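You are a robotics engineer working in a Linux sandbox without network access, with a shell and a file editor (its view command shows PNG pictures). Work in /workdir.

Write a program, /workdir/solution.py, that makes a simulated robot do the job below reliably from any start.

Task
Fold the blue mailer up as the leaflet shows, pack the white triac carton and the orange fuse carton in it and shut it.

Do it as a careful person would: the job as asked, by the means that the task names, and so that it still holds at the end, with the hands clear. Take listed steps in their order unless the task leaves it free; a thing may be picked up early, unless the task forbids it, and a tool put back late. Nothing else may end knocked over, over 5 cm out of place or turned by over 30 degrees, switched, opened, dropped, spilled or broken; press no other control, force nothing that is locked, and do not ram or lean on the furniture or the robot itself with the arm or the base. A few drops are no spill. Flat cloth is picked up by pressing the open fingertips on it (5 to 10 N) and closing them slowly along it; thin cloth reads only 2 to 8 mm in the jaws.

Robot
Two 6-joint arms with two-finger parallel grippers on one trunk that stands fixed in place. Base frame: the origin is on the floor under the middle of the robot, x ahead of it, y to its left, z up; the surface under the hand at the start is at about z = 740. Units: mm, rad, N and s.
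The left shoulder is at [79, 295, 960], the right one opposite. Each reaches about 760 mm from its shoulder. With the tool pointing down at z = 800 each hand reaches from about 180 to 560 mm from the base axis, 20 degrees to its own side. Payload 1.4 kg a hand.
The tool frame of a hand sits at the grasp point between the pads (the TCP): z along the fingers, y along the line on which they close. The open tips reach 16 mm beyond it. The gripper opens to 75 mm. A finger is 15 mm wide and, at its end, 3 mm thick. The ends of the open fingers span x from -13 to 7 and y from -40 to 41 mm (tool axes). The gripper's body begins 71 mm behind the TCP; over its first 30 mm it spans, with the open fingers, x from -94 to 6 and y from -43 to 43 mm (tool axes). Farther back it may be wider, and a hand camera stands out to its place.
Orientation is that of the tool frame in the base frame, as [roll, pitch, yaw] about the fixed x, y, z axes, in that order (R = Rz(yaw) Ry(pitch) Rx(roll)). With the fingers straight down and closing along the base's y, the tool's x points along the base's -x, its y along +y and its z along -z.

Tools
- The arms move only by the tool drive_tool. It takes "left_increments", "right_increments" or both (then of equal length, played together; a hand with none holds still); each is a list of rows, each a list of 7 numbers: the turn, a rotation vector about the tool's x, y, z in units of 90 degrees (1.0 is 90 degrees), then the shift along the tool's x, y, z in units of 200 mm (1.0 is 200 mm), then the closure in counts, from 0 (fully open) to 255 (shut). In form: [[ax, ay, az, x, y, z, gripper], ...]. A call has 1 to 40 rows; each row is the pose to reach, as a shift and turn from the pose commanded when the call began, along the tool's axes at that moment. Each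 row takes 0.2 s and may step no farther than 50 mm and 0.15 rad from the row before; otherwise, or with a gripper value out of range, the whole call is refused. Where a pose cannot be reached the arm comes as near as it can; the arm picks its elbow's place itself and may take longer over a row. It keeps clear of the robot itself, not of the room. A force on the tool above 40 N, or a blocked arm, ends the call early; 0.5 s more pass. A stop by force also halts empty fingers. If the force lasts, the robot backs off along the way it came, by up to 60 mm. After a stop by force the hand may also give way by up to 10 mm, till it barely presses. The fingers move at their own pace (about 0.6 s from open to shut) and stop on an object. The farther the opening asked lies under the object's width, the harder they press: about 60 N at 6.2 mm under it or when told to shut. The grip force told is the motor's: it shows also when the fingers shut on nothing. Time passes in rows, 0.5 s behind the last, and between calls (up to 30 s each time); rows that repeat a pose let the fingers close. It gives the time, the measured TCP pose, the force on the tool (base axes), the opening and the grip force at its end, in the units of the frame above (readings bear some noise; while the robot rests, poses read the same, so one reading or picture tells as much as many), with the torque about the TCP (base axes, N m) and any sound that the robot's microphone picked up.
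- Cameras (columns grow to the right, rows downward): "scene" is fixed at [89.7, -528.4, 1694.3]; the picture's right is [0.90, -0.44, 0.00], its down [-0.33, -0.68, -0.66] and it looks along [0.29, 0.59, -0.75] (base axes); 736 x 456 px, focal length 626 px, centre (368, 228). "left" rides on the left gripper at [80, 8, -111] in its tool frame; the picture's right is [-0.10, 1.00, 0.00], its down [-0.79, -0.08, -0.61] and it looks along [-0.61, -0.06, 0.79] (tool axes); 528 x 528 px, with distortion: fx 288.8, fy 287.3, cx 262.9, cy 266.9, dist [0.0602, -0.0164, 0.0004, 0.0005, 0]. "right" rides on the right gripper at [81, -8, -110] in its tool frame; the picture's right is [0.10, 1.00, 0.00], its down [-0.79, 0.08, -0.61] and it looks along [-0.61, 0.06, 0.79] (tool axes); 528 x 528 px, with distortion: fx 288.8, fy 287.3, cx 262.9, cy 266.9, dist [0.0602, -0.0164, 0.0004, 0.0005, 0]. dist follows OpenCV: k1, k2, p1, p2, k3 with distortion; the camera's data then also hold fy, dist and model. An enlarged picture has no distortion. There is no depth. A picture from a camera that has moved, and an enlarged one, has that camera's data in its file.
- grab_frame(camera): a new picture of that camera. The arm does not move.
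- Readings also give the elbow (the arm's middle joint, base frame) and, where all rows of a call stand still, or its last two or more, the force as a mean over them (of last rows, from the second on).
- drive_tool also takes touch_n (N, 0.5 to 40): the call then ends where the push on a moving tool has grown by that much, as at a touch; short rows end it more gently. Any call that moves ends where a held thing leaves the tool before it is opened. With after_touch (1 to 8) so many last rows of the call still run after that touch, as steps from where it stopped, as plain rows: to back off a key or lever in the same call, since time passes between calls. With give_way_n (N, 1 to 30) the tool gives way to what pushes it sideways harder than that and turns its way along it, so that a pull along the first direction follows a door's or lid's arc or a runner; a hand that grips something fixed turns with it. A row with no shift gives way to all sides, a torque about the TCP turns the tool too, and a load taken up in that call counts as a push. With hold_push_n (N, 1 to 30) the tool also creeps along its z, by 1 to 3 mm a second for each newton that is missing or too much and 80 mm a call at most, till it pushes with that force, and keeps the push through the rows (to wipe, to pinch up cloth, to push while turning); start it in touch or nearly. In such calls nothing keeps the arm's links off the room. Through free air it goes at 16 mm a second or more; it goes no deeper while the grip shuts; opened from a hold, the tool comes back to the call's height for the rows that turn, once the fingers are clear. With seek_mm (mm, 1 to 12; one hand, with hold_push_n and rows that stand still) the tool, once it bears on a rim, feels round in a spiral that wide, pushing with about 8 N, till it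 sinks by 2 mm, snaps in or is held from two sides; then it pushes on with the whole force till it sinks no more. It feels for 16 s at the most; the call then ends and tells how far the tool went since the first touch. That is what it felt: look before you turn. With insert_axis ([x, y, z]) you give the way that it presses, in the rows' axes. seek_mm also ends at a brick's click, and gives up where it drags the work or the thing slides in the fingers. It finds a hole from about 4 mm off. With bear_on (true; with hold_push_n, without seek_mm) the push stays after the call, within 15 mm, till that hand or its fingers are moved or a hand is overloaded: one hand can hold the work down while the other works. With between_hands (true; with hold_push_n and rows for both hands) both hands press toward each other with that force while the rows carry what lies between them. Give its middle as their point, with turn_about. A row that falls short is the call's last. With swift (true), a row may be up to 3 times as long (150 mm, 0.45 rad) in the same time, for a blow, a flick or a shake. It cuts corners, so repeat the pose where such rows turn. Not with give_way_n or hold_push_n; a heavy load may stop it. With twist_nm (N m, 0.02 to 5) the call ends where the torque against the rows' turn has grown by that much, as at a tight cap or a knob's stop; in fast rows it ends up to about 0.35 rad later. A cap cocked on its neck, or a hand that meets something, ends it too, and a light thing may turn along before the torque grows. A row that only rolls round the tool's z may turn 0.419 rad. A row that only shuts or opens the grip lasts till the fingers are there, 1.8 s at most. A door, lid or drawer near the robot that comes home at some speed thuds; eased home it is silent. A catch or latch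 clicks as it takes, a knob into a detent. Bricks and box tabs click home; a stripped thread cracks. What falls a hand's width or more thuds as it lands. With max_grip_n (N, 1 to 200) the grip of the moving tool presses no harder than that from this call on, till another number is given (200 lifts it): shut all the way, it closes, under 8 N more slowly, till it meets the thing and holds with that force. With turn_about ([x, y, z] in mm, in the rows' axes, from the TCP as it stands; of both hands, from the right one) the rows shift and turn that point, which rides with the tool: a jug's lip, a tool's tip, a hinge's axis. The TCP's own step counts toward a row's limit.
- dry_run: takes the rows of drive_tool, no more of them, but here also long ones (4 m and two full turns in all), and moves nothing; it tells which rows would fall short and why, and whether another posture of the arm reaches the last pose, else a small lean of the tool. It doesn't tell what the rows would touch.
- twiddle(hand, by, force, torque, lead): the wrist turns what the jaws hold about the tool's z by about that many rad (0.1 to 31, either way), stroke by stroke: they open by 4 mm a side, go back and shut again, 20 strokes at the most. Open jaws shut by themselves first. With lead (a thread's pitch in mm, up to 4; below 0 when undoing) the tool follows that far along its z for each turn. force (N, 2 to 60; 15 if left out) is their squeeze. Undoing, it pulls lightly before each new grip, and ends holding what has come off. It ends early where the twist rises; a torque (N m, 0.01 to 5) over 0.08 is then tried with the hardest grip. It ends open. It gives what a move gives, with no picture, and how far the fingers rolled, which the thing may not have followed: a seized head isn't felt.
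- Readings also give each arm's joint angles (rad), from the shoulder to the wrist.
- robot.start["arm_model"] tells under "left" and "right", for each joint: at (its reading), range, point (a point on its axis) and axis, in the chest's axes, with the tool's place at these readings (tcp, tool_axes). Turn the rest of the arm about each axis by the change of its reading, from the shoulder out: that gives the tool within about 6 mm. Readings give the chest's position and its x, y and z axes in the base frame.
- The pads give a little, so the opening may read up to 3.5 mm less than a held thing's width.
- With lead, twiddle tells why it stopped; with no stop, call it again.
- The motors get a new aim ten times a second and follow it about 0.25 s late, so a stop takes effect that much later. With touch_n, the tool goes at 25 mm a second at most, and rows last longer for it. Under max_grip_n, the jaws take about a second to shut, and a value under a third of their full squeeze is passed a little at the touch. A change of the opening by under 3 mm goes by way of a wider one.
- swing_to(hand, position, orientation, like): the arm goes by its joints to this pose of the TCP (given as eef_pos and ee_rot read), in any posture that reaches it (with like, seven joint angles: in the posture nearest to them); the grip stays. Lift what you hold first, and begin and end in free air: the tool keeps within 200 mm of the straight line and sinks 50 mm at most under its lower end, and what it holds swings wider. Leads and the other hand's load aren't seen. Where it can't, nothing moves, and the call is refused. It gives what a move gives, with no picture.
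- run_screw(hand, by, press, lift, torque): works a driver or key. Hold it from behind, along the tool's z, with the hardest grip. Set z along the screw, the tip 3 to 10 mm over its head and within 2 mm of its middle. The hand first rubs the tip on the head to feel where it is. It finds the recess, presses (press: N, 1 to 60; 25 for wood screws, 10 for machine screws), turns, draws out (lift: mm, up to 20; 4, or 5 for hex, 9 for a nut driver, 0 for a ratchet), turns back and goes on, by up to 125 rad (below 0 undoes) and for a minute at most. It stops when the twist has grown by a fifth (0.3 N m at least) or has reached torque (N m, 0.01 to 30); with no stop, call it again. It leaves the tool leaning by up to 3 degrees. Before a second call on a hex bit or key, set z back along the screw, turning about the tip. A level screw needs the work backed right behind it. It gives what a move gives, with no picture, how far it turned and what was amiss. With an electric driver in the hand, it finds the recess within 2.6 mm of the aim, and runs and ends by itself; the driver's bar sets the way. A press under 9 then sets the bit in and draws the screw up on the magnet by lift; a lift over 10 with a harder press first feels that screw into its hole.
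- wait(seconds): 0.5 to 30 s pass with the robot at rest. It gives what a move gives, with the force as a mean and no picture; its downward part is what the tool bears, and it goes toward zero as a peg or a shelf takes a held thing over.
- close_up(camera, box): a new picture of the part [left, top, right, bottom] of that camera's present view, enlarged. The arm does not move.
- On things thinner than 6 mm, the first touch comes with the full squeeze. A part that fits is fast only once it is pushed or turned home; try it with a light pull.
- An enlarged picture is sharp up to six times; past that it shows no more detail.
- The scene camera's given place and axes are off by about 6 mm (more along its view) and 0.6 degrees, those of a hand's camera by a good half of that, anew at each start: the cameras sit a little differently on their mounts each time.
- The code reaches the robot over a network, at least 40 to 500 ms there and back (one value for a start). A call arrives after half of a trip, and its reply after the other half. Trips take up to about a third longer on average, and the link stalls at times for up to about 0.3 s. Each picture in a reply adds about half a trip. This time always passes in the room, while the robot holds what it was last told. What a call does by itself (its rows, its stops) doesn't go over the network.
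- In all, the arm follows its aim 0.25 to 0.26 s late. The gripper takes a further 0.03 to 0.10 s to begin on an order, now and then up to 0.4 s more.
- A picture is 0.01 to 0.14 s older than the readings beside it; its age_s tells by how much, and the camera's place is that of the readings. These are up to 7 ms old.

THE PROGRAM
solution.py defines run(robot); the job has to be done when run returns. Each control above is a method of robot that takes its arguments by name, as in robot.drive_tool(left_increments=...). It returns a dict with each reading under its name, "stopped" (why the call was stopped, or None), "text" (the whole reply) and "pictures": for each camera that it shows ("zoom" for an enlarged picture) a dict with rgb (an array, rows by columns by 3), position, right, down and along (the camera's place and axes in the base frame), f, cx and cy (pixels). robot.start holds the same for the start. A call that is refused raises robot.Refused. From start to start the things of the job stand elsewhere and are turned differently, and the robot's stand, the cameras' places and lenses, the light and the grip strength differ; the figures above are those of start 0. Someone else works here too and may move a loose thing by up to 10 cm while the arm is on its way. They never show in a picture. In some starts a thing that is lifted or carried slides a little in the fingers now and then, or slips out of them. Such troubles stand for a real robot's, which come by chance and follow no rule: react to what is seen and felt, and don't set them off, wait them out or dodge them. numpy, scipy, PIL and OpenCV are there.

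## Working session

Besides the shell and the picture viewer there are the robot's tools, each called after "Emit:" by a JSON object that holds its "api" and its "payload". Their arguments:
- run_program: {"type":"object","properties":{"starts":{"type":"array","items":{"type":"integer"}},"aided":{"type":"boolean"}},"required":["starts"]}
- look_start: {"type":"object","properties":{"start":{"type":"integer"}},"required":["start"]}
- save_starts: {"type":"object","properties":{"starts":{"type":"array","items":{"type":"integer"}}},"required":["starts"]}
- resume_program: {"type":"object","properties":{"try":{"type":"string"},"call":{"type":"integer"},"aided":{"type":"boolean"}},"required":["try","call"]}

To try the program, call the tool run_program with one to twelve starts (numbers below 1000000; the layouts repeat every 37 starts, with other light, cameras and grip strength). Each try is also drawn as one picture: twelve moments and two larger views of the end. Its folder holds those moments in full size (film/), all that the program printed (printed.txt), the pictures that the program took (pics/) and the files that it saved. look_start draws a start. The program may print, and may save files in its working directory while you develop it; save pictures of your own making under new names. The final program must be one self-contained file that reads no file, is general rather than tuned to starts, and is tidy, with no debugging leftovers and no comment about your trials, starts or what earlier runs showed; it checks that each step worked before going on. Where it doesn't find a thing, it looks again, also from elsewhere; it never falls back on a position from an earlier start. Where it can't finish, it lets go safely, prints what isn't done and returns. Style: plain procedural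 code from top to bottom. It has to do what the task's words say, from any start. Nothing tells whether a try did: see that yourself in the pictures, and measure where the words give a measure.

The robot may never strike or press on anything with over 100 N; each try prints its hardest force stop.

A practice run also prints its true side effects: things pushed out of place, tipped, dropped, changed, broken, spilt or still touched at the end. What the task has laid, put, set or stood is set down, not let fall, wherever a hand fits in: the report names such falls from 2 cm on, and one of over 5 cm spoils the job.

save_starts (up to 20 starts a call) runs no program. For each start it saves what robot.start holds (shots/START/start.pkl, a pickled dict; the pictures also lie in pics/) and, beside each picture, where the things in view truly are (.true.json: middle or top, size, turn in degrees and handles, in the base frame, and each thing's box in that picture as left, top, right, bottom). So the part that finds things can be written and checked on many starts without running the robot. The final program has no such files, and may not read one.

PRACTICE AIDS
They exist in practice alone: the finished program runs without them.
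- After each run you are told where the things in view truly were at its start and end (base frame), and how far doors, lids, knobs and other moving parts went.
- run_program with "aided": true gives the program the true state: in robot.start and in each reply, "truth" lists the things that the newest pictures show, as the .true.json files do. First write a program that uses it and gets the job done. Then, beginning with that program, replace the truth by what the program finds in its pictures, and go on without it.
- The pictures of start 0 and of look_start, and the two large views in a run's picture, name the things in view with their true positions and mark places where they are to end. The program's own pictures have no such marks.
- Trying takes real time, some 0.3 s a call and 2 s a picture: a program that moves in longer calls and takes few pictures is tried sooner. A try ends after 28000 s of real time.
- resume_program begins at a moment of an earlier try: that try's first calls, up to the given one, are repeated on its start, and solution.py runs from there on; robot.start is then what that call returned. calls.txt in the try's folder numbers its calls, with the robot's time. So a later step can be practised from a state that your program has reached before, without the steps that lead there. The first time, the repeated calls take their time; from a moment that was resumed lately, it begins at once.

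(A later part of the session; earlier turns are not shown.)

```bash
cd /workdir; cat src/c_vis.py src/d_table.py
```

```text
# ------------------------------------------------------------------------------------------------ pictures
def camera_pose(pic):
    U, _, V = np.linalg.svd(np.array([pic["right"], pic["down"], pic["along"]], float).T)
    return frame(pic["position"], U @ V)


def project(pic, points):
    """Pixels of points given in the camera's own frame."""
    z = np.maximum(points[..., 2], 1.0)
    x, y = points[..., 0] / z, points[..., 1] / z
    k1, k2, p1, p2, _ = pic["dist"]
    r2 = np.minimum(x * x + y * y, 3.0)
    k = 1 + r2 * (k1 + k2 * r2)
    x, y = x * k + 2 * p1 * x * y + p2 * (r2 + 2 * x * x), y * k + 2 * p2 * x * y + p1 * (r2 + 2 * y * y)
    return np.stack([pic["f"] * x + pic["cx"], pic["fy"] * y + pic["cy"]], -1)


def shoot(hand):
    """A picture from a hand's camera, with the camera's true pose and a smoothed copy that is NaN behind the gripper."""
    pic = dict(state["robot"].grab_frame(camera=hand)["pictures"][hand])
    mount = true_mount(hand, state["error"][hand])
    hidden = np.zeros(pic["rgb"].shape[:2], np.uint8)
    for points in fingers(read_gap(hand)):
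        cv2.fillConvexPoly(hidden, cv2.convexHull(project(pic, at(inv(mount), points)).astype(np.int32)), 1)
    hidden[int(project(pic, at(inv(mount), (-95, 0, -60)))[1]):] = 1
    pic["image"] = cv2.GaussianBlur(pic["rgb"].astype(np.float32), (0, 0), 0.6)
    pic["image"][cv2.dilate(hidden, np.ones((9, 9), np.uint8)) > 0] = np.nan
    pic["pose"], pic["hand"] = true_pose(hand) @ mount, hand
    pic["other hand"], pic["other gap"] = true_pose(other(hand)), read_gap(other(hand))
    return pic


def sample(image, uv):
    return cv2.remap(image, uv[..., 0].astype(np.float32), uv[..., 1].astype(np.float32), cv2.INTER_LINEAR,
                     borderMode=cv2.BORDER_CONSTANT, borderValue=(np.nan,) * 4)


def colours_at(pic, points):
    """The picture's colours at a grid of points in the base frame; NaN where it doesn't show them."""
    local = at(inv(pic["pose"]), points)
    return sample(pic["image"], np.where(local[..., 2:] > 20, project(pic, local), -9))


def table_grid(x, y, height=0.0):
    return np.stack(np.broadcast_arrays(np.asarray(x, float)[:, None], y, TABLE + height), -1)


def blueness(colours):
    return (colours[..., 2] - colours[..., 0]) / (colours[..., 2] + colours[..., 0] + 20)


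def viewing(eye, target, edge):
    """The tool pose that has the camera at `eye`, on the side `edge` of the fingers, and the target well clear of
    them in the picture. All in the base frame."""
    R = axes(np.subtract(target, eye), edge) @ ry(16)
    return frame(eye - R @ (80, 0, -111), R)


def edge_lines(pic, seen, points, ways, outward):
    """Pixels of edge points and the picture's normals there, on the side that `outward` points to."""
    uv = project(pic, at(seen, points))
    t = project(pic, at(seen, points + 0.5 * ways)) - uv
    n = unit(np.stack([t[:, 1], -t[:, 0]], -1) + 1e-9)
    out = project(pic, at(seen, points + 0.5 * outward)) - uv
    return uv, n * np.where(np.sum(n * out, -1) < 0, -1, 1)[:, None]


def best_offsets(score, offsets):
    """Place and height of each row's peak."""
    score = np.nan_to_num(score)
    rows, i = np.arange(len(score)), np.clip(score.argmax(1), 1, score.shape[1] - 2)
    a, b, c = score[rows, i - 1], score[rows, i], score[rows, i + 1]
    return offsets[i] + (offsets[1] - offsets[0]) * np.clip(0.5 * (a - c) / np.minimum(a - 2 * b + c, -1e-6), -1, 1), b


# ------------------------------------------------------------------------------------------------ the flat blank
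def find_blank(pic):
    """The place on the table where the blank's shape best matches the blue in the picture."""
    x, y, near = np.arange(100, 900, 6), np.arange(-500, 600, 6), np.arange(-330, 331, 6)
    blue = blueness(colours_at(pic, table_grid(x, y)))
    vote = np.float32(blue > 0.18) - np.float32(blue < 0.1)
    best = (-np.inf, None)
    for heading in range(-180, 180, 6):
        inside = np.uint8(panel_at(table_grid(near, near) @ rz(heading)) > 0)
        shape = 2.0 * inside - cv2.dilate(inside, np.ones((13, 13), np.uint8))
        score = cv2.filter2D(vote, -1, shape, borderType=cv2.BORDER_CONSTANT)
        i, j = np.unravel_index(score.argmax(), score.shape)
        best = max(best, (score[i, j], (x[i], y[j], heading)))
    return planar(best[1])


def fit_blank(pic, seen):
    """Refines the flat blank's pose in the camera's frame. Gives it with its information matrix, or None."""
    for reach in (40, 30, 20, 12, 8, 5, 4, 3):
        uv, n = edge_lines(pic, seen, BLANK_POINTS, np.cross(UP, BLANK_NORMALS), BLANK_NORMALS)
        s = np.arange(-reach - 3, reach + 3.1, 0.5)
        c = sample(pic["image"], uv[:, None] + n[:, None] * s[:, None])
        excess, light, blue = c[..., 2] - c[..., 0], c.max(-1), blueness(c)
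        score = ((excess[:, 5:-7] - excess[:, 7:-5]) * (blue[:, :-12] > 0.12) * (blue[:, 12:] < 0.1)
                 * (light[:, 12:] > 0.6 * light[:, :-12]) * np.exp(-(s[6:-6] / reach) ** 2 / 2))
        offset, height = best_offsets(score, s[6:-6])
        ok = (height > 5) & (at(seen, BLANK_POINTS)[:, 2] > 20)
        if ok.sum() < 30:
            return None
        goal = (uv + n * offset[:, None])[ok]

        def misses(v):
            across = np.sum((project(pic, at(twist(v) @ seen, BLANK_POINTS[ok])) - goal) * n[ok], -1)
            return np.r_[across, v[:3] * reach / 300]

        fit = least_squares(misses, np.zeros(6), loss="cauchy", f_scale=max(0.5, reach / 8),
                            x_scale=[1, 1, 1, 0.005, 0.005, 0.005])
        seen = twist(fit.x) @ seen
    good = np.abs(fit.fun[:-3]) < 1
    return (seen, fit.jac.T @ fit.jac) if good.sum() > 80 and good.mean() > 0.75 else None


def fit_mount(pics):
    """How far the camera lies off its given place, from the outline of the open fingers in its pictures."""
    pic, mount = pics[0], state["mount"][pics[0]["hand"]]
    points, ways, outward = [], [], []
    for s in (-1, 1):
        for line, out in (([(7, 23.3, -52), (7, 7.0, -13), (7, 1.8, 16)], (0, s, 0)),
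                          ([(7, 1.8, 15.8), (7, 0.8, 15.8)], (0, 0, 1)),
                          ([(7, 0.8, 16), (-4, 0, 16), (-20, 0.4, -1), (-43, 2.2, -25)], (0, -s, 0))):
            p, way = along_edges((np.array(line) + (0, 37.5, 0)) * (1, s, 1), 0.6 if out[2] else 2.5, False)
            points, ways, outward = points + [p], ways + [way], outward + [np.tile(out, (len(p), 1))]
    points, ways, outward = np.vstack(points), np.vstack(ways), np.vstack(outward)
    image = np.percentile([p["rgb"].max(-1) for p in pics], 80, axis=0)
    image = cv2.GaussianBlur(np.minimum(image, np.percentile(image[150:260], 30)).astype(np.float32), (0, 0), 0.7)
    shift = np.zeros(3)
    for reach in (20, 14, 8, 4, 3):
        uv, n = edge_lines(pic, inv(frame(shift) @ mount), points, ways, outward)
        s = np.arange(-reach - 1, reach + 1.1, 0.5)
        c = sample(image, uv[:, None] + n[:, None] * s[:, None])
        offset, height = best_offsets(c[:, 4:] - c[:, :-4], s[2:-2])
        ok = height > 0.4 * np.median(height)
        goal = (uv + n * offset[:, None])[ok]
        shift = least_squares(
            lambda v: np.sum((project(pic, at(inv(frame(v) @ mount), points[ok])) - goal) * n[ok], -1),
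            shift, loss="cauchy", f_scale=max(0.5, reach / 8)).x
    return shift


# ------------------------------------------------------------------------------------------------ calibration
def solve_errors():
    """Fits both arms' errors and the blank's places to all the views so far. Gives each view's misfit."""
    views, n = state["views"], len(ERROR_MEAN)

    def unpack(v):
        return {"left": v[:n], "right": v[n:2 * n]}, [planar(place) for place in v[2 * n:].reshape(-1, 3)]

    def misses(v):
        (errors, places), out = unpack(v), []
        mounts = {hand: true_mount(hand, errors[hand]) for hand in HANDS}
        for view in views:
            hand = view["hand"]
            D = inv(bent_pose(hand, view["joints"], errors[hand]) @ mounts[hand]) @ places[view["place"]] @ inv(view["seen"])
            out.append(view["weight"] @ np.r_[D[:3, 3], rotvec(D[:3, :3])])
        for hand in HANDS:
            out.append((errors[hand] - ERROR_MEAN) / ERROR_SPREAD)
            if hand in state["camera shift"]:
                out.append((errors[hand][11:14] - state["camera shift"][hand]) / 0.25)
        return np.concatenate(out)

    start = np.concatenate([state["error"][hand] for hand in HANDS] + [planar_values(T) for T in state["places"]])
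    fit = least_squares(misses, start, loss="soft_l1", f_scale=2, max_nfev=12)
    motors = {hand: motor_joints(hand, state["aim"][hand])[0] for hand in HANDS}
    state["error"], state["places"] = unpack(fit.x)
    state["aim"] = {hand: bent_pose(hand, q + droop(hand, q), state["error"][hand]) for hand, q in motors.items()}
    state["mailer"] = state["places"][-1]
    for view in views:
        error = state["error"][view["hand"]]
        view["pose"] = bent_pose(view["hand"], view["joints"], error) @ true_mount(view["hand"], error)
    return np.linalg.norm(fit.fun[:6 * len(views)].reshape(-1, 6), axis=1)


def view_blank(hand):
    """Adds a view of the blank at its latest place to the calibration. Tells whether the blank was seen."""
    pic = shoot(hand)
    fit = fit_blank(pic, inv(pic["pose"]) @ state["mailer"]) or fit_blank(pic, inv(pic["pose"]) @ find_blank(pic))
    if fit:
        seen, information = fit
        spread = np.linalg.inv(information) * 0.3 ** 2 + np.diag([0.35] * 3 + [0.0015] * 3) ** 2
        place = len(state["places"]) - 1
        if all(view["place"] != place for view in state["views"]):
            state["mailer"] = state["places"][place] = planar(planar_values(pic["pose"] @ seen))
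        state["views"].append(dict(pic, joints=bent_joints(hand), seen=seen, place=place,
                                   weight=np.linalg.cholesky(np.linalg.inv(spread)).T))
    return bool(fit)


def rise(hand, height=110):
    lack = TABLE + height - at(state["aim"][hand], TIP)[2]
    if lack > 0:
        go(hand, above(state["aim"][hand], lack), speed=200, dwell=0)


def rest(hand):
    """Takes a hand up and out to its side."""
    rise(hand)
    travel(hand, frame((260, -420 * OUT[hand], 920), DOWN), gap=75)


def look_at(hand, x, y, distance=330):
    """Takes a hand to where its camera looks at a spot of the table, as steeply as the arm allows."""
    rise(hand)
    target = np.array([x, y, TABLE])
    ahead = unit((target - FOOT[hand]) * (1, 1, 0))
    for slope in range(16, 70, 3):
        T = viewing(target + distance * (cos(slope) * UP - sin(slope) * ahead), target, -ahead)
        if reachable(hand, T, 0.1):
            break
    travel(hand, T, gap=75)


def overview(hand):
    """Looks over the table from high up, at one spot after another, till the blank is seen."""
    for x, y in ((420, 120), (380, 0), (380, 240), (520, 120), (300, 120)):
        look_at(hand, x, y)
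        if view_blank(hand):
            return
    raise RuntimeError("the flat mailer was not found")


def random_view(hand):
    """A pose over the blank, with a chance lean and roll, that shows the blank and that the hand can go to."""
    rng = state["random"]
    while True:
        tip = at(state["mailer"], rng.uniform((-200, -120, 70), (200, 120, 150)))
        lean = rng.normal(0, 25, 2)
        T = frame(tip, rx(lean[0]) @ ry(lean[1]) @ rz(rng.uniform(-110, 110)) @ DOWN)
        camera = inv(state["mailer"]) @ T @ state["mount"][hand]
        ray = camera[:3, :3] @ unit((0, -0.35, 1))
        x, y, _ = camera[:3, 3] - ray * camera[2, 3] / min(ray[2], -0.01)
        if (np.hypot(*lean) < 50 and ray[2] < -0.4 and abs(x) < 130 and abs(y - 30) < 110
                and tip[0] > 230 and at(T, (-44, 0, -166))[0] > 260
                and all(reachable(hand, between(state["aim"][hand], T, t), 0.08) for t in np.linspace(1, 0.2, 9))):
            return T


def calibrate(count):
    """Finds the blank anew and takes so many more views of it with each hand."""
    for _ in range(3):
        state["places"].append(state["mailer"])
        first = len(state["views"])
        for hand in HANDS:
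            overview(hand)
            solve_errors()
            for _ in range(count):
                go(hand, random_view(hand), speed=200, dwell=2)
                view_blank(hand)
            if hand not in state["camera shift"] or count > 5:
                state["camera shift"][hand] = fit_mount([view for view in state["views"] if view["hand"] == hand])
            rest(hand)
        misfit = solve_errors()[first:]
        if len(misfit) > count + 1 and np.percentile(misfit, 85) < 8:
            return
        del state["views"][first:], state["places"][-1]
    raise RuntimeError("the views of the flat mailer do not agree")


def begin(robot):
    state.update(robot=robot, reply=robot.start, mailer=planar((400, 120, -90)), angles={}, views=[], places=[],
                 cartons={}, clicks=0, adrift=set(), random=np.random.default_rng(1))
    state["camera shift"] = {}
    state["mount"] = {hand: inv(read_pose(hand)) @ camera_pose(robot.start["pictures"][hand]) for hand in HANDS}
    state["error"] = {hand: ERROR_MEAN.copy() for hand in HANDS}
    state["command"] = {hand: read_pose(hand) for hand in HANDS}
    state["way"] = {hand: np.zeros(6) for hand in HANDS}
    state["force"] = {hand: np.zeros(3) for hand in HANDS}
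    state["gap"] = {hand: 75.0 for hand in HANDS}
    state["aim"] = {hand: true_pose(hand) for hand in HANDS}




# ------------------------------------------------------------------------------------------------ the table
def brightness_step(pic, along, across, axis):
    """The place along one axis of the base frame where the bright table top borders on the dark floor."""
    grid = table_grid(along, across) if axis == 0 else table_grid(across, along).swapaxes(0, 1)
    colours = colours_at(pic, grid)
    light = np.where(blueness(colours) < 0.1, np.log(colours[..., 0] + 10), np.nan)
    rise = np.nansum(np.clip(light[4:] - light[:-4], -0.3, 0.3), axis=1)
    return along[2 + int(np.median(np.flatnonzero(rise > 0.9 * rise.max())))]


def find_table():
    """Measures the table's front edge and left end."""
    look_at("left", 340, 330)
    pic = shoot("left")
    rest("left")
    look_at("right", 330, -170)
    front = brightness_step(shoot("right"), np.arange(150, 450, 2), np.arange(-350, 50, 4), 0)
    state["table"] = front, brightness_step(pic, np.arange(600, 200, -2), np.arange(front, front + 250, 4), 1)


MAP_X, MAP_Y = np.arange(150, 800, 3), np.arange(-480, 200, 3)
MAP = table_grid(MAP_X, MAP_Y)


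def bare_table(pics):
    """Which cells of the map one of the pictures shows as bare table."""
    top = (MAP[..., 0] > state["table"][0] + 5) & (MAP[..., 0] < state["table"][0] + 430)
    bare = np.zeros(top.shape, bool)
    for pic in pics:
        colours = colours_at(pic, MAP)
        logs = np.log(colours + 10)
        tint = logs - logs.mean(-1, keepdims=True)
        tint -= np.median(tint[top & (blueness(colours) < 0.1)], axis=0)
        bare |= (np.linalg.norm(tint, axis=-1) < 0.07) & (np.hypot(*np.gradient(logs[..., 1])) < 0.09)
    return top & (cv2.medianBlur(np.uint8(bare), 3) > 0)


# ------------------------------------------------------------------------------------------------ seeing the cartons
CARTONS = {"white": (37.5, 24.0), "orange": (33.0, 22.0)}  # half length and half width
CARTON_HEIGHT = 18.0
# A carton's top as blocks (left, right, low, high) with what each adds to the brightness in blue light:
# the rim, the label, the bar code's ground, its bars, its digits and two lines of print.
FACES = {
    "white": [(-37.5, 37.5, -24, 24, 0.45), (-33.3, 33.3, -20.7, 20.7, -0.1), (-27, 27.3, -18, -0.7, 0.15),
              (-23, 23.7, -13.7, -2.2, -0.55), (-15, 15.5, -17.5, -14.7, -0.4),
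              (-29.7, 4.2, 11.5, 16.2, -0.38), (8, 28.5, 11.5, 16.2, -0.38), (-29.7, -6.7, 4, 8.7, -0.38)],
    "orange": [(-33, 33, -22, 22, -0.35), (-29.3, 29.3, -19, 19, 0.7), (-24.3, 24, -16.7, -0.7, 0.15),
               (-20.7, 20, -12.7, -2, -0.55), (-14, 14.5, -16, -13.2, -0.4),
               (-26.5, 25, 11, 16.2, -0.35), (-26.5, -15.5, 3, 8.2, -0.3), (-9.2, 11.7, 3, 8.2, -0.35)],
}


def on_carton(name, points, margin=0.0):
    """Which points, given in the carton's frame, lie within its outline."""
    return np.all(np.abs(points[..., :2]) < np.add(CARTONS[name], margin), axis=-1)


def carton_face(name, points):
    x, y = points[..., 0], points[..., 1]
    return sum(light * np.prod([(1 + np.tanh(d / 1.9)) / 2 for d in (x - left, right - x, y - low, high - y)], axis=0)
               for left, right, low, high, light in FACES[name])


def likeness(image, pattern, mask):
    """The correlation of a pattern with each part of an image that has gaps; -1 where too little of it is seen."""
    seen, image = np.float64(~np.isnan(image)), np.nan_to_num(np.float64(image))
    count, a, aa, b, bb, ab = (cv2.filter2D(u, -1, v * mask, borderType=cv2.BORDER_CONSTANT) for u, v in (
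        (seen, 1.0), (image, 1.0), (image ** 2, 1.0), (seen, pattern), (seen, pattern ** 2), (image, pattern)))
    spread = np.abs((aa * count - a * a + 9 * count ** 2) * (bb * count - b * b))
    return np.where(count > 0.8 * mask.sum(), (ab * count - a * b) / np.sqrt(spread + 1e-6), -1)


def fit_carton(name, place, grid, colours):
    """Refines a carton's place on a top view. Gives the share of the pattern that is left unexplained, and the pose."""
    for _ in range(2):
        part = on_carton(name, at(inv(planar(place)), grid), 1.5) & ~np.isnan(colours[..., 2])
        blue, points = colours[part][:, 2], grid[part]
        if len(blue) < 500:
            return 1.0, None
        shading = np.c_[points[:, :2] - place[:2], np.ones(len(blue))]
        blue = blue - shading @ np.linalg.lstsq(shading, blue, rcond=None)[0]

        def misses(v):
            terms = np.c_[carton_face(name, at(inv(planar(v)), points)), shading]
            return (terms @ np.linalg.lstsq(terms, blue, rcond=None)[0] - blue) / (blue.std() + 1e-6)

        fit = least_squares(misses, place, max_nfev=15)
        place = fit.x
    rim = colours[part & ~on_carton(name, at(inv(planar(place)), grid), -2)]
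    tint = np.median(blueness(rim)) if len(rim) else 0.0
    return (np.mean(fit.fun ** 2) if (tint < -0.2) == (name == "orange") else 1.0), planar(place)


def find_carton(pic, name, centre, reach, floor=0.0):
    """The pose of a carton that the picture shows within reach of a point, or None."""
    fine, near = np.arange(-reach - 45, reach + 45, 1.5), np.arange(-45, 46, 3)
    grid = table_grid(centre[0] + fine, centre[1] + fine, floor + CARTON_HEIGHT)
    colours = cv2.GaussianBlur(colours_at(pic, grid), (5, 5), 0.9)
    headings = np.arange(0, 360, 8)
    scores = np.array([likeness(colours[::2, ::2, 2], carton_face(name, points), on_carton(name, points, 1.5))
                       for points in (table_grid(near, near) @ rz(heading) for heading in headings)])
    fits = [(1.0, None)]
    while len(fits) < 4 and scores.max() > 0.5:
        k, i, j = np.unravel_index(scores.argmax(), scores.shape)
        fits.append(fit_carton(name, np.array([*grid[2 * i, 2 * j, :2], headings[k]]), grid, colours))
        scores[:, max(i - 8, 0):i + 8, max(j - 8, 0):j + 8] = -1
    misfit, T = min(fits, key=lambda fit: fit[0])
    return T if misfit < 0.5 else None
```

```bash
cd /workdir; cat src/e_lay.py src/f_box.py
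```

```text
# ------------------------------------------------------------------------------------------------ handling the cartons
# The right hand does all of this. It grips a carton across its width, a little toward the camera's end.
HAND_CORNERS = np.array([(x, y, -63) for x in (-95, 7) for y in (-43, 43)] + [(110, 0, -120), (-44, 0, -200)])
SURVEY_SPOTS = ((340, -170), (500, -130), (600, -230), (330, -320), (430, -60), (600, -80), (480, -330))
GRIP_OFFSET = 7.0


def survey(names):
    """Looks the table over till these cartons are found. Gives the pictures."""
    pics, missing = [], set(names)
    for k, (x, y) in enumerate(SURVEY_SPOTS * 2):
        if k > 3 and not missing:
            return pics
        if y > -100 and state["angles"]:
            continue
        look_at("right", x, y, 330 if k < len(SURVEY_SPOTS) else 280)
        pics.append(shoot("right"))
        for name in list(missing):
            T = find_carton(pics[-1], name, (x + 30, y), 250)
            if T is not None:
                state["cartons"][name] = T
                missing.remove(name)
    if missing:
        raise RuntimeError("the %s carton was not found" % missing.pop())
    return pics


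def grasp_on(carton, leans, tilts=(0,), box=None):
    """The first pose with one of these leans and sideways tilts that grips a carton lying there and keeps clear of
    the box, or None."""
    for tilt in tilts:
        for lean in leans:
            grasp = frame((-GRIP_OFFSET, 0, 6 + abs(tilt) / 8), rx(tilt) @ DOWN @ ry(-lean)) @ frame(-TIP)
            options = [carton @ frame(R=rz(end)) @ grasp for end in (0, 180)]
            for T in sorted(options, key=lambda T: abs(joints_for("right", T)[0][5])):
                corners = at(T, HAND_CORNERS)
                if (reachable("right", T, 0.06) and reachable("right", above(T, 40)) and corners[:, 0].min() > 190
                        and (box is None or at(inv(box), corners)[:, 0].min() > 150)):
                    return T
    return None


def any_grasp(carton):
    return grasp_on(carton, (15, 25, 5, -10, 35, -25), (0, 5, -5, 9, -9))


def packing_grasp(carton, box):
    return grasp_on(carton, (24, 30, 18), box=box)


def pulling_pose(carton):
    """Shut fingertips on the near half of a carton's top, leaning back as far as the reach demands."""
    ahead = unit((carton[:3, 3] - FOOT["right"]) * (1, 1, 0))
    for lean in range(20, 58, 4):
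        R = axes(sin(lean) * ahead - cos(lean) * UP, np.cross(ahead, UP))
        T = frame(at(carton, (0, 0, CARTON_HEIGHT + 1)) - 9 * ahead - R @ TIP, R)
        if reachable("right", above(T, 25), 0.06):
            break
    return T


def hover(name, choose):
    """Goes to just above a carton and looks again, till it lies where the hand expects it. Gives the pose that
    `choose` makes of its place, or None."""
    for _ in range(4):
        before = state["cartons"][name]
        T = choose(before)
        if T is None:
            return None
        rise("right", 70)
        travel("right", above(backed_off(T, 55), 10), gap=75)
        seen = find_carton(shoot("right"), name, before[:2, 3], 120, before[2, 3] - TABLE)
        if seen is None:
            return None
        state["cartons"][name] = seen
        U = choose(seen)
        if U is not None and rows_needed(T, U, 15, 0.2) == 1:
            return U
    return None


def holds(name):
    return abs(read_gap("right") - 2 * CARTONS[name][1] + 1) < 5


def pick_up(name, choose):
    """Lifts a carton just clear of the things on the table. Gives the tool's pose in its frame, or None."""
    T = hover(name, choose)
    if T is None:
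        return None
    go("right", above(T, 30), T, speed=90, dwell=2)
    grip("right", 0, 6, max_grip_n=25)
    if holds(name):
        go("right", above(T, 40), speed=90)
    if holds(name):
        return inv(state["cartons"][name]) @ T
    grip("right", 75, max_grip_n=200)
    return None


def set_down(name, T):
    """Lowers the held carton till it bears, with the tool near the pose T, and lets go."""
    go("right", above(T, 8), (T, (0, 0, -2.5)), speed=50, dwell=2)
    grip("right", 2 * CARTONS[name][1] + 9, 3, max_grip_n=200)
    go("right", above(T, 4), above(T, 30), speed=70)


# ------------------------------------------------------------------------------------------------ laying out the work
def working_place():
    """Where both hands reach all of the mailer, its flap is clear of the leaflet at the back of the table, and the
    fingers that work on its rims miss the table's edges."""
    front, left = state["table"]
    x = min((x for x in range(340, 420) if 143 < x - front < 160 or 57 < x - front < 100), default=412,
            key=lambda x: abs(x - 378))
    y = min((y for y in range(100, 150) if 170 < left - y < 209 or left - y > 249), default=100,
            key=lambda y: abs(y - 124 + (x - 378) / 4))
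    return planar((x, y, -88))


def drag_path(goal, steps):
    start, way = planar_values(state["mailer"]), planar_values(goal) - planar_values(state["mailer"])
    way[2] = (way[2] + 180) % 360 - 180
    return [planar(start + t * way) for t in np.linspace(0, 1, steps + 1)]


def needed_for_folding(goal):
    """The cells of the map that the blank sweeps on its way, and those where a carton would hinder the hands."""
    swept = np.any([panel_at(at(inv(T), MAP)) > 0 for T in drag_path(goal, 12)[2:]], axis=0)
    x, y = np.moveaxis(at(inv(goal), MAP)[..., :2], -1, 0)
    return swept, (x < 215) | ((x < 320) & (np.abs(y) < 95))


def room(blocked):
    """Each cell's distance from the nearest blocked one."""
    return 3 * cv2.distanceTransform(np.uint8(~blocked), cv2.DIST_L2, 5)


def cell_of(points):
    index = np.round((np.asarray(points)[..., :2] - MAP[0, 0, :2]) / 3).astype(int)
    return tuple(np.moveaxis(np.clip(index, 0, np.array(MAP.shape[:2]) - 1), -1, 0))


def park(name, space, allowed, goal):
    """Carries a carton to a near and roomy spot from which it can be packed."""
    hold = pick_up(name, any_grasp)
    if hold is None:
        return
    start = state["cartons"][name]
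    spots = MAP[::3, ::3][(allowed & (space > 46))[::3, ::3]]
    cost = np.linalg.norm(spots - start[:3, 3], axis=1) - 6 * np.minimum(space[cell_of(spots)], 65)
    for spot in spots[np.argsort(cost)]:
        radial = np.degrees(np.arctan2(*(spot - FOOT["right"])[1::-1]))
        for heading in (radial, radial + 180):
            place = planar((*spot[:2], heading))
            if (reachable("right", above(place @ hold, 40), 0.08)
                    and packing_grasp(place @ frame((10 * cos(heading - radial), 0, 0)), goal) is not None):
                travel("right", above(place @ hold, 40), speed=120, dwell=0)
                return set_down(name, place @ hold)
    set_down(name, start @ hold)
    raise RuntimeError("there is no free spot for the %s carton" % name)


def pull_closer(name, space):
    """Slides a carton that is too far off to be gripped toward the arm, with the fingertips on its top."""
    T = hover(name, pulling_pose)
    if T is None:
        return
    start, spots = state["cartons"][name][:3, 3], MAP[::3, ::3].reshape(-1, 3)
    reach = np.linalg.norm(spots[:, :2] - FOOT["right"][:2], axis=1)
    tightest = space[cell_of(np.linspace(start, spots, 20)[4:])].min(0)
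    cost = 0.3 * np.linalg.norm(spots - start, axis=1) + np.maximum(reach - 505, 0) - 6 * np.minimum(tightest, 40)
    spot = spots[np.where(reach < np.linalg.norm(start[:2] - FOOT["right"][:2]) - 30, cost, np.inf).argmin()]
    U, press = frame(spot - start) @ T, -4 * UP
    pull = press + 1.2 * state["mailer"][:3, :3].T @ unit(spot - start)
    go("right", above(T, 12), gap=0, dwell=3)
    go("right", (T, press), (T, pull), (U, pull), (U, press), speed=50)
    go("right", above(U, 30))


def clear_cartons(goal):
    """Sees to it that both cartons lie out of the way of the folding and where they can be gripped for packing."""
    for _ in range(9):
        bare = bare_table(survey(CARTONS))
        swept, hindering = needed_for_folding(goal)
        covers = {name: on_carton(name, at(inv(T), MAP), 8) for name, T in state["cartons"].items()}
        amiss = [name for name, T in state["cartons"].items()
                 if (swept & covers[name]).any() or hindering[cell_of(T[:3, 3])] or packing_grasp(T, goal) is None]
        if not amiss:
            return
        name = min(amiss, key=lambda name: state["cartons"][name][0, 3])
        blocked = (~bare | np.any(list(covers.values()), axis=0)) & ~on_carton(name, at(inv(state["cartons"][name]), MAP), 16)
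        if any_grasp(state["cartons"][name]) is None:
            pull_closer(name, room(blocked))
        else:
            park(name, room(blocked | swept), (room(hindering) > 12), goal)
    raise RuntimeError("the cartons could not be put out of the way")


def beside_ear(hand, place, clear=0, height=0):
    """Shut fingertips on the table at the end of a back ear, as upright as the reach allows."""
    tip = at(place, (OUT[hand] * (144.5 + clear), 76, height))
    ahead = (tip - FOOT[hand]) * (1, 1, 0)
    lean = np.interp(np.linalg.norm(ahead), [430, 640], [0, 30])
    R = axes(sin(lean) * unit(ahead) - cos(lean) * UP - 0.1 * OUT[hand] * place[:3, 0], -place[:3, 1])
    return frame(tip + 5 * sin(lean) * UP - R @ TIP, R)


def drag_blank(goal):
    """Slides the flat blank to its working place, held lightly between the fingertips of both hands."""
    start = state["mailer"]

    def holding(hand, place, way=NO_FORCE):
        force = -2 * OUT[hand] * place[:3, 0] - 2 * UP + np.asarray(way)
        return beside_ear(hand, place), start[:3, :3].T @ force

    for hand in HANDS:
        rise(hand)
        travel(hand, beside_ear(hand, start, 12, 60), gap=0, dwell=0)
    move({hand: [beside_ear(hand, start, 12, 10)] for hand in HANDS})
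    move({hand: [(beside_ear(hand, start, 12), -2 * UP), holding(hand, start)] for hand in HANDS}, speed=25, dwell=2)
    spots = {hand: at(inv(start) @ true_pose(hand), TIP) for hand in HANDS}
    ways = {hand: at(goal, spot) - at(start, spot) for hand, spot in spots.items()}
    path = drag_path(goal, int(max(map(np.linalg.norm, ways.values())) / 9) + 1)[1:]
    move({hand: [holding(hand, T, 0.7 * unit(ways[hand])) for T in path] for hand in HANDS}, speed=50, dwell=2)
    aim = goal
    for _ in range(5):
        left, right = (at(inv(goal) @ true_pose(hand), TIP) - spots[hand] for hand in HANDS)
        off = np.array([*(left + right)[:2] / 2, np.degrees((right - left)[1] / 289)])
        if np.all(np.abs(off) < (2.5, 2, 0.8)):
            break
        aim = aim @ frame((*-off[:2], 0), rz(-off[2]))
        move({hand: [holding(hand, aim, 0.7 * unit(ways[hand]))] for hand in HANDS}, speed=30, dwell=2)
    move({hand: [beside_ear(hand, goal, 8, 2), beside_ear(hand, goal, 12, 50)] for hand in HANDS}, speed=80)
    state["mailer"] = goal
    rest("right")


def lies_at(goal):
    return np.all(np.abs(planar_values(inv(goal) @ state["mailer"])) < (7, 4, 2.5))


def lay_out():
    """Calibrates the arms on the blank, makes room for it and brings it to its working place."""
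    rest("right")
    calibrate(4)
    find_table()
    goal = working_place()
    clear_cartons(goal)
    rest("right")
    calibrate(0)
    for _ in range(6):
        if lies_at(goal):
            calibrate(6)
            if lies_at(goal):
                return True
        drag_blank(goal)
        calibrate(0)
    raise RuntimeError("the flat mailer could not be brought to its working place")


# ------------------------------------------------------------------------------------------------ seeing the box
def dense_outline(corners):
    """A panel's outline with its corners and a point about every 5 mm."""
    corners = np.c_[corners, np.zeros(len(corners))]
    return np.vstack([np.linspace(a, b, int(np.linalg.norm(b - a) / 5) + 1, endpoint=False)
                      for a, b in zip(corners, np.roll(corners, -1, 0))])


OUTLINES = {name: dense_outline(panel[3]) for name, panel in PANELS.items()}
CREASES = list(PANELS)[1:]


def outlines_in(pic, shape):
    """Pixels on the outline of each panel's near face. A shape is the mailer's x, y, heading and fold angles."""
    seen, points = inv(pic["pose"]) @ planar(shape), []
    for name, F in panel_frames(dict(zip(CREASES, shape[3:]))).items():
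        F = seen @ F
        points.append(at(F, OUTLINES[name] + CARD * UP * (F[:3, 2] @ F[:3, 3] < 0)))
    return np.split(project(pic, np.vstack(points)), np.cumsum([len(p) for p in points[:-1]]))


def closed(mask):
    return cv2.morphologyEx(np.uint8(mask), cv2.MORPH_CLOSE, np.ones((7, 7), np.uint8))


def silhouette(pic, outlines):
    mask = np.zeros(pic["rgb"].shape[:2], np.uint8)
    for outline in outlines:
        cv2.fillPoly(mask, [np.int32(np.clip(outline, -3000, 3000) * 8)], 1, shift=3)
    return closed(mask)


def distances(mask):
    return cv2.distanceTransform(np.uint8(mask == 0), cv2.DIST_L2, 5)


def card_in(pic):
    """Which pixels show blue card, and which show something else than card or a hand."""
    hidden, seen = np.uint8(np.isnan(pic["image"][..., 0])), inv(pic["pose"]) @ pic["other hand"]
    for finger in fingers(pic["other gap"]):
        points = at(seen, np.vstack([finger, HAND_CORNERS[:4]]))
        if points[:, 2].min() > 20:
            cv2.fillConvexPoly(hidden, cv2.convexHull(np.int32(project(pic, points))), 1)
    card = closed(cv2.medianBlur(np.uint8(blueness(pic["image"]) > 0.2), 3)) > 0
    return card & (hidden == 0), ~card & (hidden == 0)


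def fit_shape(pic, expected, leeway):
    """The shape near the expected one whose outline fits the picture, and the share of that outline which does."""
    card, plain = card_in(pic)
    vote = np.float32(plain) - np.float32(card)
    outside = cv2.GaussianBlur(distances(card) - distances(plain) + 0.5 * -vote - 0.4, (0, 0), 0.7)
    known = distances(~card & ~plain) * np.pad(np.ones(np.subtract(card.shape, 6), np.float32), 3)

    def cost(shape):
        return np.sum(vote * silhouette(pic, outlines_in(pic, shape))) + 12 * np.sum(((shape - expected) / leeway) ** 2)

    shape, loose = expected, np.flatnonzero(leeway > 4)
    for step in (4, 2, 1, 2, 1, 0.5, 0.25):
        for k in loose:
            tries = [shape + step * n * min(leeway[k], 12) * np.eye(len(shape))[k] for n in (0, -1, 1, -2, 2)]
            shape = min(tries, key=cost)
    for scale in (5, 3, 1.5, 1):
        outlines = outlines_in(pic, shape)
        pixels = np.vstack(outlines)[None]
        rim = (sample(distances(silhouette(pic, outlines) == 0), pixels)[0] < 1.6) & (sample(known, pixels)[0] > 3)
        if rim.sum() < 60:
            return expected, 0.0

        def misses(v):
            across = np.nan_to_num(sample(outside, np.vstack(outlines_in(pic, v))[None, rim])[0]) / scale
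            return np.r_[np.sign(across) * np.sqrt(np.log1p(across ** 2)), (v - expected) / leeway]

        fit = least_squares(misses, shape, jac=lambda v: np.transpose(
            [(misses(v + d) - misses(v - d)) / 0.5 for d in 0.25 * np.eye(len(v))]), max_nfev=5)
        shape = fit.x
    return shape, np.mean(np.abs(fit.fun[:rim.sum()]) < 1.27)


def measure(pic, folded):
    """Updates the mailer's place and fold angles from a picture; `folded` gives the angles that the panels just
    worked on should have. Tells whether the mailer was seen."""
    angles = {**state["angles"], **folded}
    expected = np.r_[planar_values(state["mailer"]), [angles.get(name, 0.0) for name in CREASES]]
    shape, agreement = fit_shape(pic, expected, np.r_[20, 20, 6, [15 if name in folded else 2 for name in CREASES]])
    if agreement > 0.6:
        state["mailer"], state["angles"] = planar(shape), dict(zip(CREASES, shape[3:]))
    return agreement > 0.6


def ear_angle(pic, hand, wall):
    """The angle at which an ear's brown top edge shows best against the blue around it."""
    name = "%s %s ear" % (hand, wall)
    edge = along_edges([(104, 114.8, 0), (117.4, 113.6, 0), (142.6, 99.6, 0)], 3, False)[0]
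    edge = edge * (OUT[hand], 1 if wall == "back" else -1, 0)

    def contrast(angle):
        F = state["mailer"] @ panel_frames({**state["angles"], name: angle})[name]
        blue = np.nan_to_num(blueness(colours_at(pic, at(F, edge[:, None] + np.arange(-6, 10)[:, None] * UP))))
        return np.mean(np.minimum(blue[:, 0], blue[:, -1]) - blue[:, 3:-3].min(1))

    return max(range(-15, 125, 5), key=contrast)


def stand_by(hand):
    """Takes a hand to where it waits, up and out beside the box."""
    travel(hand, tool((220 * OUT[hand], -20, 130), (25 * OUT[hand], -15), 20 * OUT[hand]), dwell=0)


def view_box(hand, out, ahead, height):
    """A picture of the box from this place on the hand's side of it."""
    s, M = OUT[hand], state["mailer"]
    rise(hand)
    travel(hand, viewing(at(M, (out * s, ahead, height)), at(M, (35 * s, 10, 35)), M[:3, :3] @ (s, -0.8, 0)), gap=75)
    return shoot(hand)


def look(hand, folded=()):
    """Measures the mailer, from one place after another till it is seen. Gives the picture."""
    for eye in ((200, -160, 250), (240, -100, 300), (170, -170, 340)):
        pic = view_box(hand, *eye)
        if measure(pic, dict(folded)):
            stand_by(hand)
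            return pic
    raise RuntimeError("the mailer was lost from sight")


def stands(hand, folded, tolerance=15):
    """Looks whether the panels have these angles."""
    look(hand, folded)
    return all(abs(state["angles"][name] - angle) < tolerance for name, angle in folded.items())


def persist(complaint, step, *arguments):
    """Repeats a step till it tells that it has worked."""
    if not any(step(*arguments) for _ in range(3)):
        raise RuntimeError(complaint)
```

```bash
cd /workdir; cat src/g_fold.py
```

```text
# ------------------------------------------------------------------------------------------------ finger work
def slanted(inward, edge, roll, tilt, yaw=0):
    """Fingers down with their straight edge facing `edge`; then the hand rolls that way and tilts away from `inward`."""
    x = np.multiply(edge, cos(yaw)) - np.multiply(inward, sin(yaw))
    return turn(np.cross(-UP, inward), tilt) @ axes(-UP, x) @ ry(-roll)


def fingertip(R, side, gap, x=TIP[0]):
    """The tool point at the tip of the finger that lies on the given side."""
    return np.array([x, np.sign(R[:, 1] @ side) * gap / 2, TIP[2]])


def along_panel(F, toward, side, slant):
    """Fingers on either face of a panel, pointing `toward` but coming in from `side` (axes of the flat blank)."""
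    a, b = F[:3, :2] @ toward, F[:3, :2] @ side
    return axes(a * cos(slant) - b * sin(slant), b * cos(slant) + a * sin(slant))


def against(name, angles, spot, lean, edge, force=0, clear=0):
    """The pose and force with which the shut fingers, their tips at a spot of the blank, bear on a panel's outside."""
    F = panel_frames(angles)[name]
    T = tool(at(F, (*spot, 0)), lean, edge)
    points = at(inv(state["mailer"] @ F) @ T, np.vstack(fingers(0)))
    depth = points[panel_at(points) == PANEL_NUMBER[name], 2].max()
    return shifted(T, -F[:3, 2] * (depth + clear)), force * F[:3, 2]


def crease(angle):
    """The moment (N m) with which a long crease resists being folded for the first time."""
    return np.interp(angle, [0, 24, 32, 55, 180], [0, 0.51, 0.51, 0.146, 0.11])


def pinching(hand):
    return abs(read_gap(hand) - 2.2) < 1.3


def pause(seconds):
    state["reply"] = state["robot"].wait(seconds=seconds)


def press_down(hand, T, force, *way_in):
    go(hand, *way_in, gap=0)
    while not go(hand, (T, (0, 0, -2)), (T, (0, 0, -force)), speed=40) and force > 10:
        force -= 5


def draw_back(hand, *shifts):
    T = state["aim"][hand]
    go(hand, above(T, 2), *(shifted(T, shift) for shift in shifts))


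def withdraw(hand):
    """Opens the fingers after a miss and draws them back."""
    go(hand, state["aim"][hand], gap=40, dwell=3)
    go(hand, backed_off(state["aim"][hand], 50))
    return False


def scoop(hand, spot, inward, edge, push):
    """Works one fingertip under the rim of a flat panel: one corner of the tip lifts the rim by friction, and a roll
    of the hand dips the other corner under it. Tells whether the finger stayed on the rim."""
    inward = np.array(inward, float)

    def stop(ahead, height, roll, tilt, force=(0, 0), yaw=8):
        R = slanted(inward, edge, roll, tilt, yaw)
        return (pose((*spot, height) + ahead * inward, R, fingertip(R, -inward, 60, -4)),
                force[0] * inward + force[1] * UP)

    travel(hand, stop(-20, 60, 27, 15)[0], dwell=0, gap=60)
    for more in (0, 0, 0.5, 1, 1):
        pushing = push + more
        go(hand, stop(-14, 8, -2, 5))
        go(hand, stop(-12, 0, -2, 5, (0, -2)), stop(-5, 0, -2, 5, (1.5, -2)), stop(0, 0, -2, 5, (pushing, -2)), speed=20)
        go(hand, stop(0, 0.5, -2, 5, (pushing, 0)), stop(0, 8, -2, 5, (pushing, 0.5)), speed=12)
        go(hand, stop(0, 8, 30, 13, (pushing, 0.5)), speed=25)
        T = in_mailer(hand)
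        if (at(T, fingertip(T[:3, :3], -inward, 60, -4)) - (*spot, 0)) @ inward < 2.8 * pushing:
            go(hand, stop(1, 8, 30, 35, (pushing, 0.5), 0), stop(8, 20, 27, 35, (2, 1), 0), speed=40)
            return True
        go(hand, stop(-20, 25, 15, 10))
    return False


# ------------------------------------------------------------------------------------------------ front and back wall
def hold_blank():
    """Pins the back wall's panel with the left hand. Tells whether the blank still lies where it was laid."""
    T = tool((10, 92, CARD + 1), (-38, 4), -80)
    travel("left", above(T, 70), dwell=0, gap=0)
    press_down("left", T, 25, above(T, 12))
    pic = view_box("right", 170, -130, 260)
    fit = fit_blank(pic, inv(pic["pose"]) @ state["mailer"])
    if fit and lies_at(planar(planar_values(pic["pose"] @ fit[0]))):
        return True
    draw_back("left", (0, 0, 60))
    rest("left")
    return False


def fold_front():
    """Lifts floor and front wall about the back crease, pinches the wall and folds it up as the floor comes down.
    Then creases it well beyond upright, so that it stays. Leaves the left hand holding the floor."""
    inward, edge, x = (0, 1, 0), (1, 0, 0), 62

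    def wall(floor, front):
        return about((0, 56.5, CARD / 2), (1, 0, 0), -floor) @ panel_frames({"front": front})["front"]

    def lifting(floor):
        tilt, depth = np.interp(floor, [35, 55], [35, 28]), np.interp(floor, [42, 56], [17, 28])
        R = slanted(inward, edge, np.interp(floor, [36, 56], [27, 48]), tilt)
        tip = at(wall(floor, 4), (x, -117.6, 0)) + depth * np.array([0, sin(tilt), -cos(tilt)])
        return (pose(tip, R, fingertip(R, (0, -1, 0), 60, -4)),
                np.array([0, sin(floor), cos(floor)]) * crease(floor) / 0.174 + (0, 0.5, 0))

    def folding(floor, front, down=None):
        down = crease(front) / 0.113 / cos(floor) + 0.5 if down is None else down
        return pose(at(wall(floor, front), (x, -89.6, CARD / 2)), slanted(inward, edge, 48, 90 - floor - front)), -down * UP

    if not scoop("right", (x, -117.6), inward, edge, 5):
        return False
    go("right", *map(lifting, (12, 18, 24, 30, 36, 42, 48, 56)), speed=70)
    go("right", folding(62, 8, 0), speed=40, dwell=4, gap=0)
    if not pinching("right"):
        return withdraw("right")
    go("right", *(folding(70 - a, a) for a in (14, 22, 30, 38, 46)), speed=70)
    draw_back("left", (0, 0, 30))
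    go("left", tool((-75, 50, 70), (-35, 5), -85))
    go("right", *(folding(70 - a, a) for a in (54, 62, 70)), folding(0, 80, 2), speed=70)
    T = tool((-66, 30, CARD + 1), (-40, 6), -85)
    press_down("left", T, 25, above(T, 30), above(T, 12))
    peak = aim = 147
    go("right", *(folding(0, a, 0.5) for a in (100, 115, 130)), folding(0, peak, 3), speed=70)
    for down in (5, 7):
        across = in_mailer("right")[:3, 1]
        aim += peak - np.degrees(np.arctan2(abs(across[1]), -abs(across[2])))
        go("right", folding(0, aim, down), speed=40, dwell=5)
    pause(25)
    go("right", *(folding(0, a, 0.5) for a in (130, 115, 100, 90)), speed=70)
    grip("right", 40)
    T = backed_off(state["aim"]["right"], 50)
    go("right", T, above(T, 40))
    T = tool((-66, 30, CARD + 1), (-40, -20), -84)
    go("left", (state["aim"]["left"], (0, 0, -12)), (T, (0, 0, -12)), (T, (0, 0, -25)), speed=80)
    look("right", {"front": 87, "back": 25})
    if state["angles"]["front"] < 68:
        raise RuntimeError("the front wall does not stay up")
    return True


def fold_back():
    """Raises back wall and lid by the lid's wing, then pinches the wing and creases the wall well beyond upright."""
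    def raising(back, lid, gap=50, force=1.3, drop=0):
        F = panel_frames({"back": back, "lid": lid})["lid"]
        dip, slant = np.interp(back, [25, 70], [28, 0]), np.interp(back, [25, 70], [8, 32])
        z = F[:3, :3] @ (-cos(slant) * cos(dip), -sin(slant) * cos(dip), -sin(dip))
        return pose(at(F, (134.2, 184, -drop)), axes(z, np.cross(F[:3, 2], z)), (-8, -gap / 2, -12)), force * F[:3, 2]

    start = np.clip(state["angles"]["back"], 16, 60)
    T = raising(start, 0, drop=8)[0]
    travel("right", tool((190, 60, 110), (45, -10), 10), dwell=0, gap=50)
    go("right", shifted(T, (45, 0, 12)))
    go("right", T, speed=80)
    go("right", *(raising(a, 7) for a in np.linspace(start + 5, 72, 6)), speed=70)
    go("right", raising(72, 8, 3), speed=40, dwell=4, gap=0)
    if not pinching("right"):
        withdraw("right")
        look("right", {"back": 40})
        return False
    hold = inv(state["mailer"] @ panel_frames({"back": 72, "lid": 8})["lid"]) @ state["aim"]["right"]

    def creasing(back, lid=None, down=None):
        angles = {"back": back, "right wing": np.interp(back, [105, 140], [0, -13]),
                  "lid": np.interp(back, [90, 120, 140, 158], [8, 4, -2, -15]) if lid is None else lid}
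        down = np.interp(back, [75, 110, 140, 158], [2.5, 3, 4.5, 9]) if down is None else down
        return state["mailer"] @ panel_frames(angles)["right wing"] @ hold, -down * UP

    go("right", creasing(72), speed=70)
    T = state["aim"]["left"]
    go("left", above(T, 3), backed_off(above(T, 10), 90), tool((-200, -30, 120), (-30, -10), -60))
    go("right", *map(creasing, (84, 92, 100, 110, 120, 130, 140, 150, 158)), speed=90)
    T, force = creasing(158)
    go("right", (above(T, -28), force), speed=40, dwell=8)
    pause(25)
    go("right", *(creasing(a, 0, 2) for a in (138, 130, 120, 110, 100, 94)), creasing(91, 0, 0), speed=90)
    grip("right", 40)
    go("right", backed_off(state["aim"]["right"], 60))
    if not stands("right", {"back": 87}):
        raise RuntimeError("the back wall does not stay up")
    return True


# ------------------------------------------------------------------------------------------------ ears and side walls
def hold_floor(hand):
    s = OUT[hand]
    T = tool((62 * s, 22, CARD + 1), (40 * s, -18), 84 * s)
    travel(hand, shifted(T, (90 * s, -28, 90)), dwell=0, gap=0)
    press_down(hand, T, 25, shifted(T, (35 * s, -14, 45)), backed_off(T, 12))


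def leave_floor(hand):
    draw_back(hand, (35 * OUT[hand], -14, 45), (100 * OUT[hand], -28, 90))


def fold_ear(hand, wall):
    """Pushes an ear round from outside, well beyond square."""
    s, name, back = OUT[hand], "%s %s ear" % (hand, wall), wall == "back"

    def stop(angle, force=0, clear=0):
        def by(*ends):
            return np.interp(angle, [100, 142], ends)

        return against(name, {wall: 88, name: angle}, (130 * s, 78.5 if back else -78.5),
                       (s * by(38, 44), -(by(22, 36) if back else by(21, 19))), -s * by(62, 65 if back else 52), force, clear)

    T = stop(-18, clear=10)[0]
    travel(hand, shifted(T, (50 * s, 0, 25)), dwell=0, gap=0)
    go(hand, T)
    go(hand, *(stop(a, np.interp(a, [-5, 15, 30, 50, 70], [1, 2.5, 3, 2, 1.5]))
               for a in (-5, 15, 30, 50, 70, 90, 110, 125, 138, 148)), speed=80, dwell=15)
    go(hand, *map(stop, (125, 110, 95, 80)), stop(80, clear=12), speed=120)
    go(hand, shifted(state["aim"][hand], (35 * s, 0, 45)))


def square_walls():
    """Nudges front and back wall upright, which sets their ears flat on the floor."""
    def front(angle, force=0, clear=0):
        return against("front", {"front": angle}, (70, -103), (38, -22), -62, force, clear)

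    def back(angle, force=0, clear=0):
        return against("right wing", {"back": angle}, (118, 180), (50, 8), 0, force, clear)

    T = front(76, clear=8)[0]
    go("right", shifted(T, (20, 0, 40)), T)
    go("right", front(97, 0.7), speed=60, dwell=3)
    go("right", front(86, clear=12), shifted(T, (70, 0, 40)))
    T = back(76, clear=10)[0]
    go("right", tool((180, 20, 120), (50, 0)), shifted(T, (50, 0, 10)), T)
    go("right", back(96, 0.3), speed=70, dwell=3)
    go("right", back(85, clear=10), shifted(T, (60, 0, 10)), tool((200, 0, 110), (30, -10)))


def fold_ears(hand):
    for wall in ("back", "front"):
        if state["angles"]["%s %s ear" % (hand, wall)] < 65:
            fold_ear(hand, wall)
    if hand == "right":
        square_walls()
    state["angles"].update({hand + " front ear": 85, hand + " back ear": 85})
    pic = look(hand)
    ears = {"%s %s ear" % (hand, wall): ear_angle(pic, hand, wall) for wall in ("back", "front")}
    state["angles"].update(ears)
    return min(ears.values()) >= 65


def astride(hand, tilt=0, roll=33):
    """The orientation with a finger on either side of the hand's side wall."""
    return slanted((-OUT[hand], 0, 0), (0, -1, 0), roll, tilt)


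def fold_side(hand):
    """Raises a side wall, rolls its top and inner wall over the ears, and wipes the tabs down into their slots.
    Ends astride the finished wall."""
    s = OUT[hand]
    outward = np.array([s, 0, 0])

    def inner_wall(outer, top, inner):
        return panel_frames({hand + " outer": outer, hand + " top": top, hand + " inner": inner})[hand + " inner"]

    def raising(outer, bend, tilt, force, gap):
        F, R, dip = inner_wall(outer, bend, bend), astride(hand, tilt, 30), max(outer + 2 * bend, 90 - tilt)
        tip = at(F, (220.2 * s, 0, 0)) - 17 * (cos(dip) * outward + sin(dip) * UP)
        return pose(tip, R, fingertip(R, outward, gap)), force * F[:3, 2], gap

    def inner_finger(x, z, gap, tilt, force=(0, 0)):
        R = astride(hand, tilt)
        return pose((x * s, 0, z), R, fingertip(R, -outward, gap)), force[0] * outward + force[1] * UP, gap

    def rolling(outer, top, inner, tilt, force, gap=66):
        F = inner_wall(outer, top, inner)
        x, _, z = at(F, (206.2 * s, 0, -1.8))
        return inner_finger(x * s, z, gap, tilt, (force * F[0, 2] * s, force * F[2, 2]))

    if not scoop(hand, (220.2 * s, 0), -outward, (0, -1, 0), 3.5):
        return False
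    go(hand, raising(12, 5, 35, 1.5, 60), raising(22, 9, 35, 2.5, 60), raising(32, 9, 35, 2.5, 50),
       raising(45, 5, 32, 1.2, 40), raising(60, 4, 22, 1, 30), raising(75, 4, 12, 1, 30), raising(88, 4, 8, 1.5, 30), speed=70)
    go(hand, inner_finger(100, 105, 24, 15), inner_finger(125, 92, 24, 25), inner_finger(150, 72, 24, 35))
    T = backed_off(state["aim"][hand], 45)
    go(hand, T, shifted(T, 50 * outward), inner_finger(200, 72, 30, 35))
    go(hand, rolling(45, 2, 2, 45, 0.5, 30), rolling(60, 4, 4, 40, 1, 40), rolling(75, 4, 4, 32, 1, 55),
       rolling(88, 4, 4, 25, 1.5), speed=90)
    go(hand, rolling(90, 12, 10, 15, 3), rolling(90, 24, 18, 15, 5.5), speed=50)
    go(hand, rolling(90, 36, 18, 10, 5), rolling(90, 50, 10, 5, 3), rolling(90, 64, 8, 0, 2.5),
       rolling(90, 80, 8, -4, 2.5), speed=50)
    for x, z, gap, tilt, force in ((43, 52, 62, -3, (1, -4)), (46, 40, 54, 0, (0, -3)), (58, 30, 40, 0, (0, -1.5)),
                                   (70, 26, 28, 0, (0, -1)), (80, 26, 16, 0, (0, -1))):
        go(hand, inner_finger(x, z, gap, tilt, force), speed=40)
    return lock_side(hand)


def on_side(hand, roll=22, force=0):
    return pose((90 * OUT[hand], -14, 34), astride(hand, 0, roll), (-3, 0, 8)), -force * UP


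def lock_side(hand):
    """Squeezes a side wall shut and works the fingers down it, till both tabs have clicked into their slots."""
    wanted, stop = state["clicks"] + 2, partial(on_side, hand)
    for squeeze in (7, 12, 5, 18):
        go(hand, stop(), speed=50)
        grip(hand, 0, 5, max_grip_n=30)
        grip(hand, 13, 2)
        grip(hand, 0, 7, max_grip_n=squeeze)
        for stops in ([stop(22, 12)], [stop(22, 18)], [stop(13, 22), stop(27, 22), stop(18, 25)]):
            if state["clicks"] < wanted:
                go(hand, *stops, speed=50)
        go(hand, above(stop()[0], -8), speed=60)
        grip(hand, 15, 2, max_grip_n=200)
        if state["clicks"] >= wanted:
            return True
    return False


def hold_side(hand):
    go(hand, on_side(hand), speed=60)
    grip(hand, 0, 4)
    go(hand, on_side(hand, force=20), speed=60)


def leave_side(hand):
    T = state["aim"][hand]
    go(hand, T, speed=60)
    grip(hand, 26, 3)
    T = shifted(T, (0, -10, TABLE + 95 - T[2, 3]))
    go(hand, T, shifted(T, (100 * OUT[hand], 0, 15)))


def fold_box():
    persist("the flat mailer does not stay in its place", lambda: lay_out() and hold_blank())
    save("laid")
    fold_walls()


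def fold_walls():
    persist("the front wall could not be lifted", fold_front)
    save("front")
    persist("the back wall could not be lifted", fold_back)
    save("walls")
    hold_floor("left")
    for hand in ("right", "left"):
        persist("the %s ears do not stay folded" % hand, fold_ears, hand)
        save("ears" + hand)
        if not fold_side(hand):
            raise RuntimeError("the %s side wall is not locked" % hand)
        state["angles"].update({hand + " outer": 90, hand + " top": 85, hand + " inner": 95})
        if hand == "right":
            hold_side("right")
            leave_floor("left")
            look("left")
            save("side")
    for hand in HANDS:
        leave_side(hand)
    for hand in HANDS:
        if not stands(hand, {hand + " outer": 90}):
            raise RuntimeError("the %s side wall does not stay up" % hand)
```

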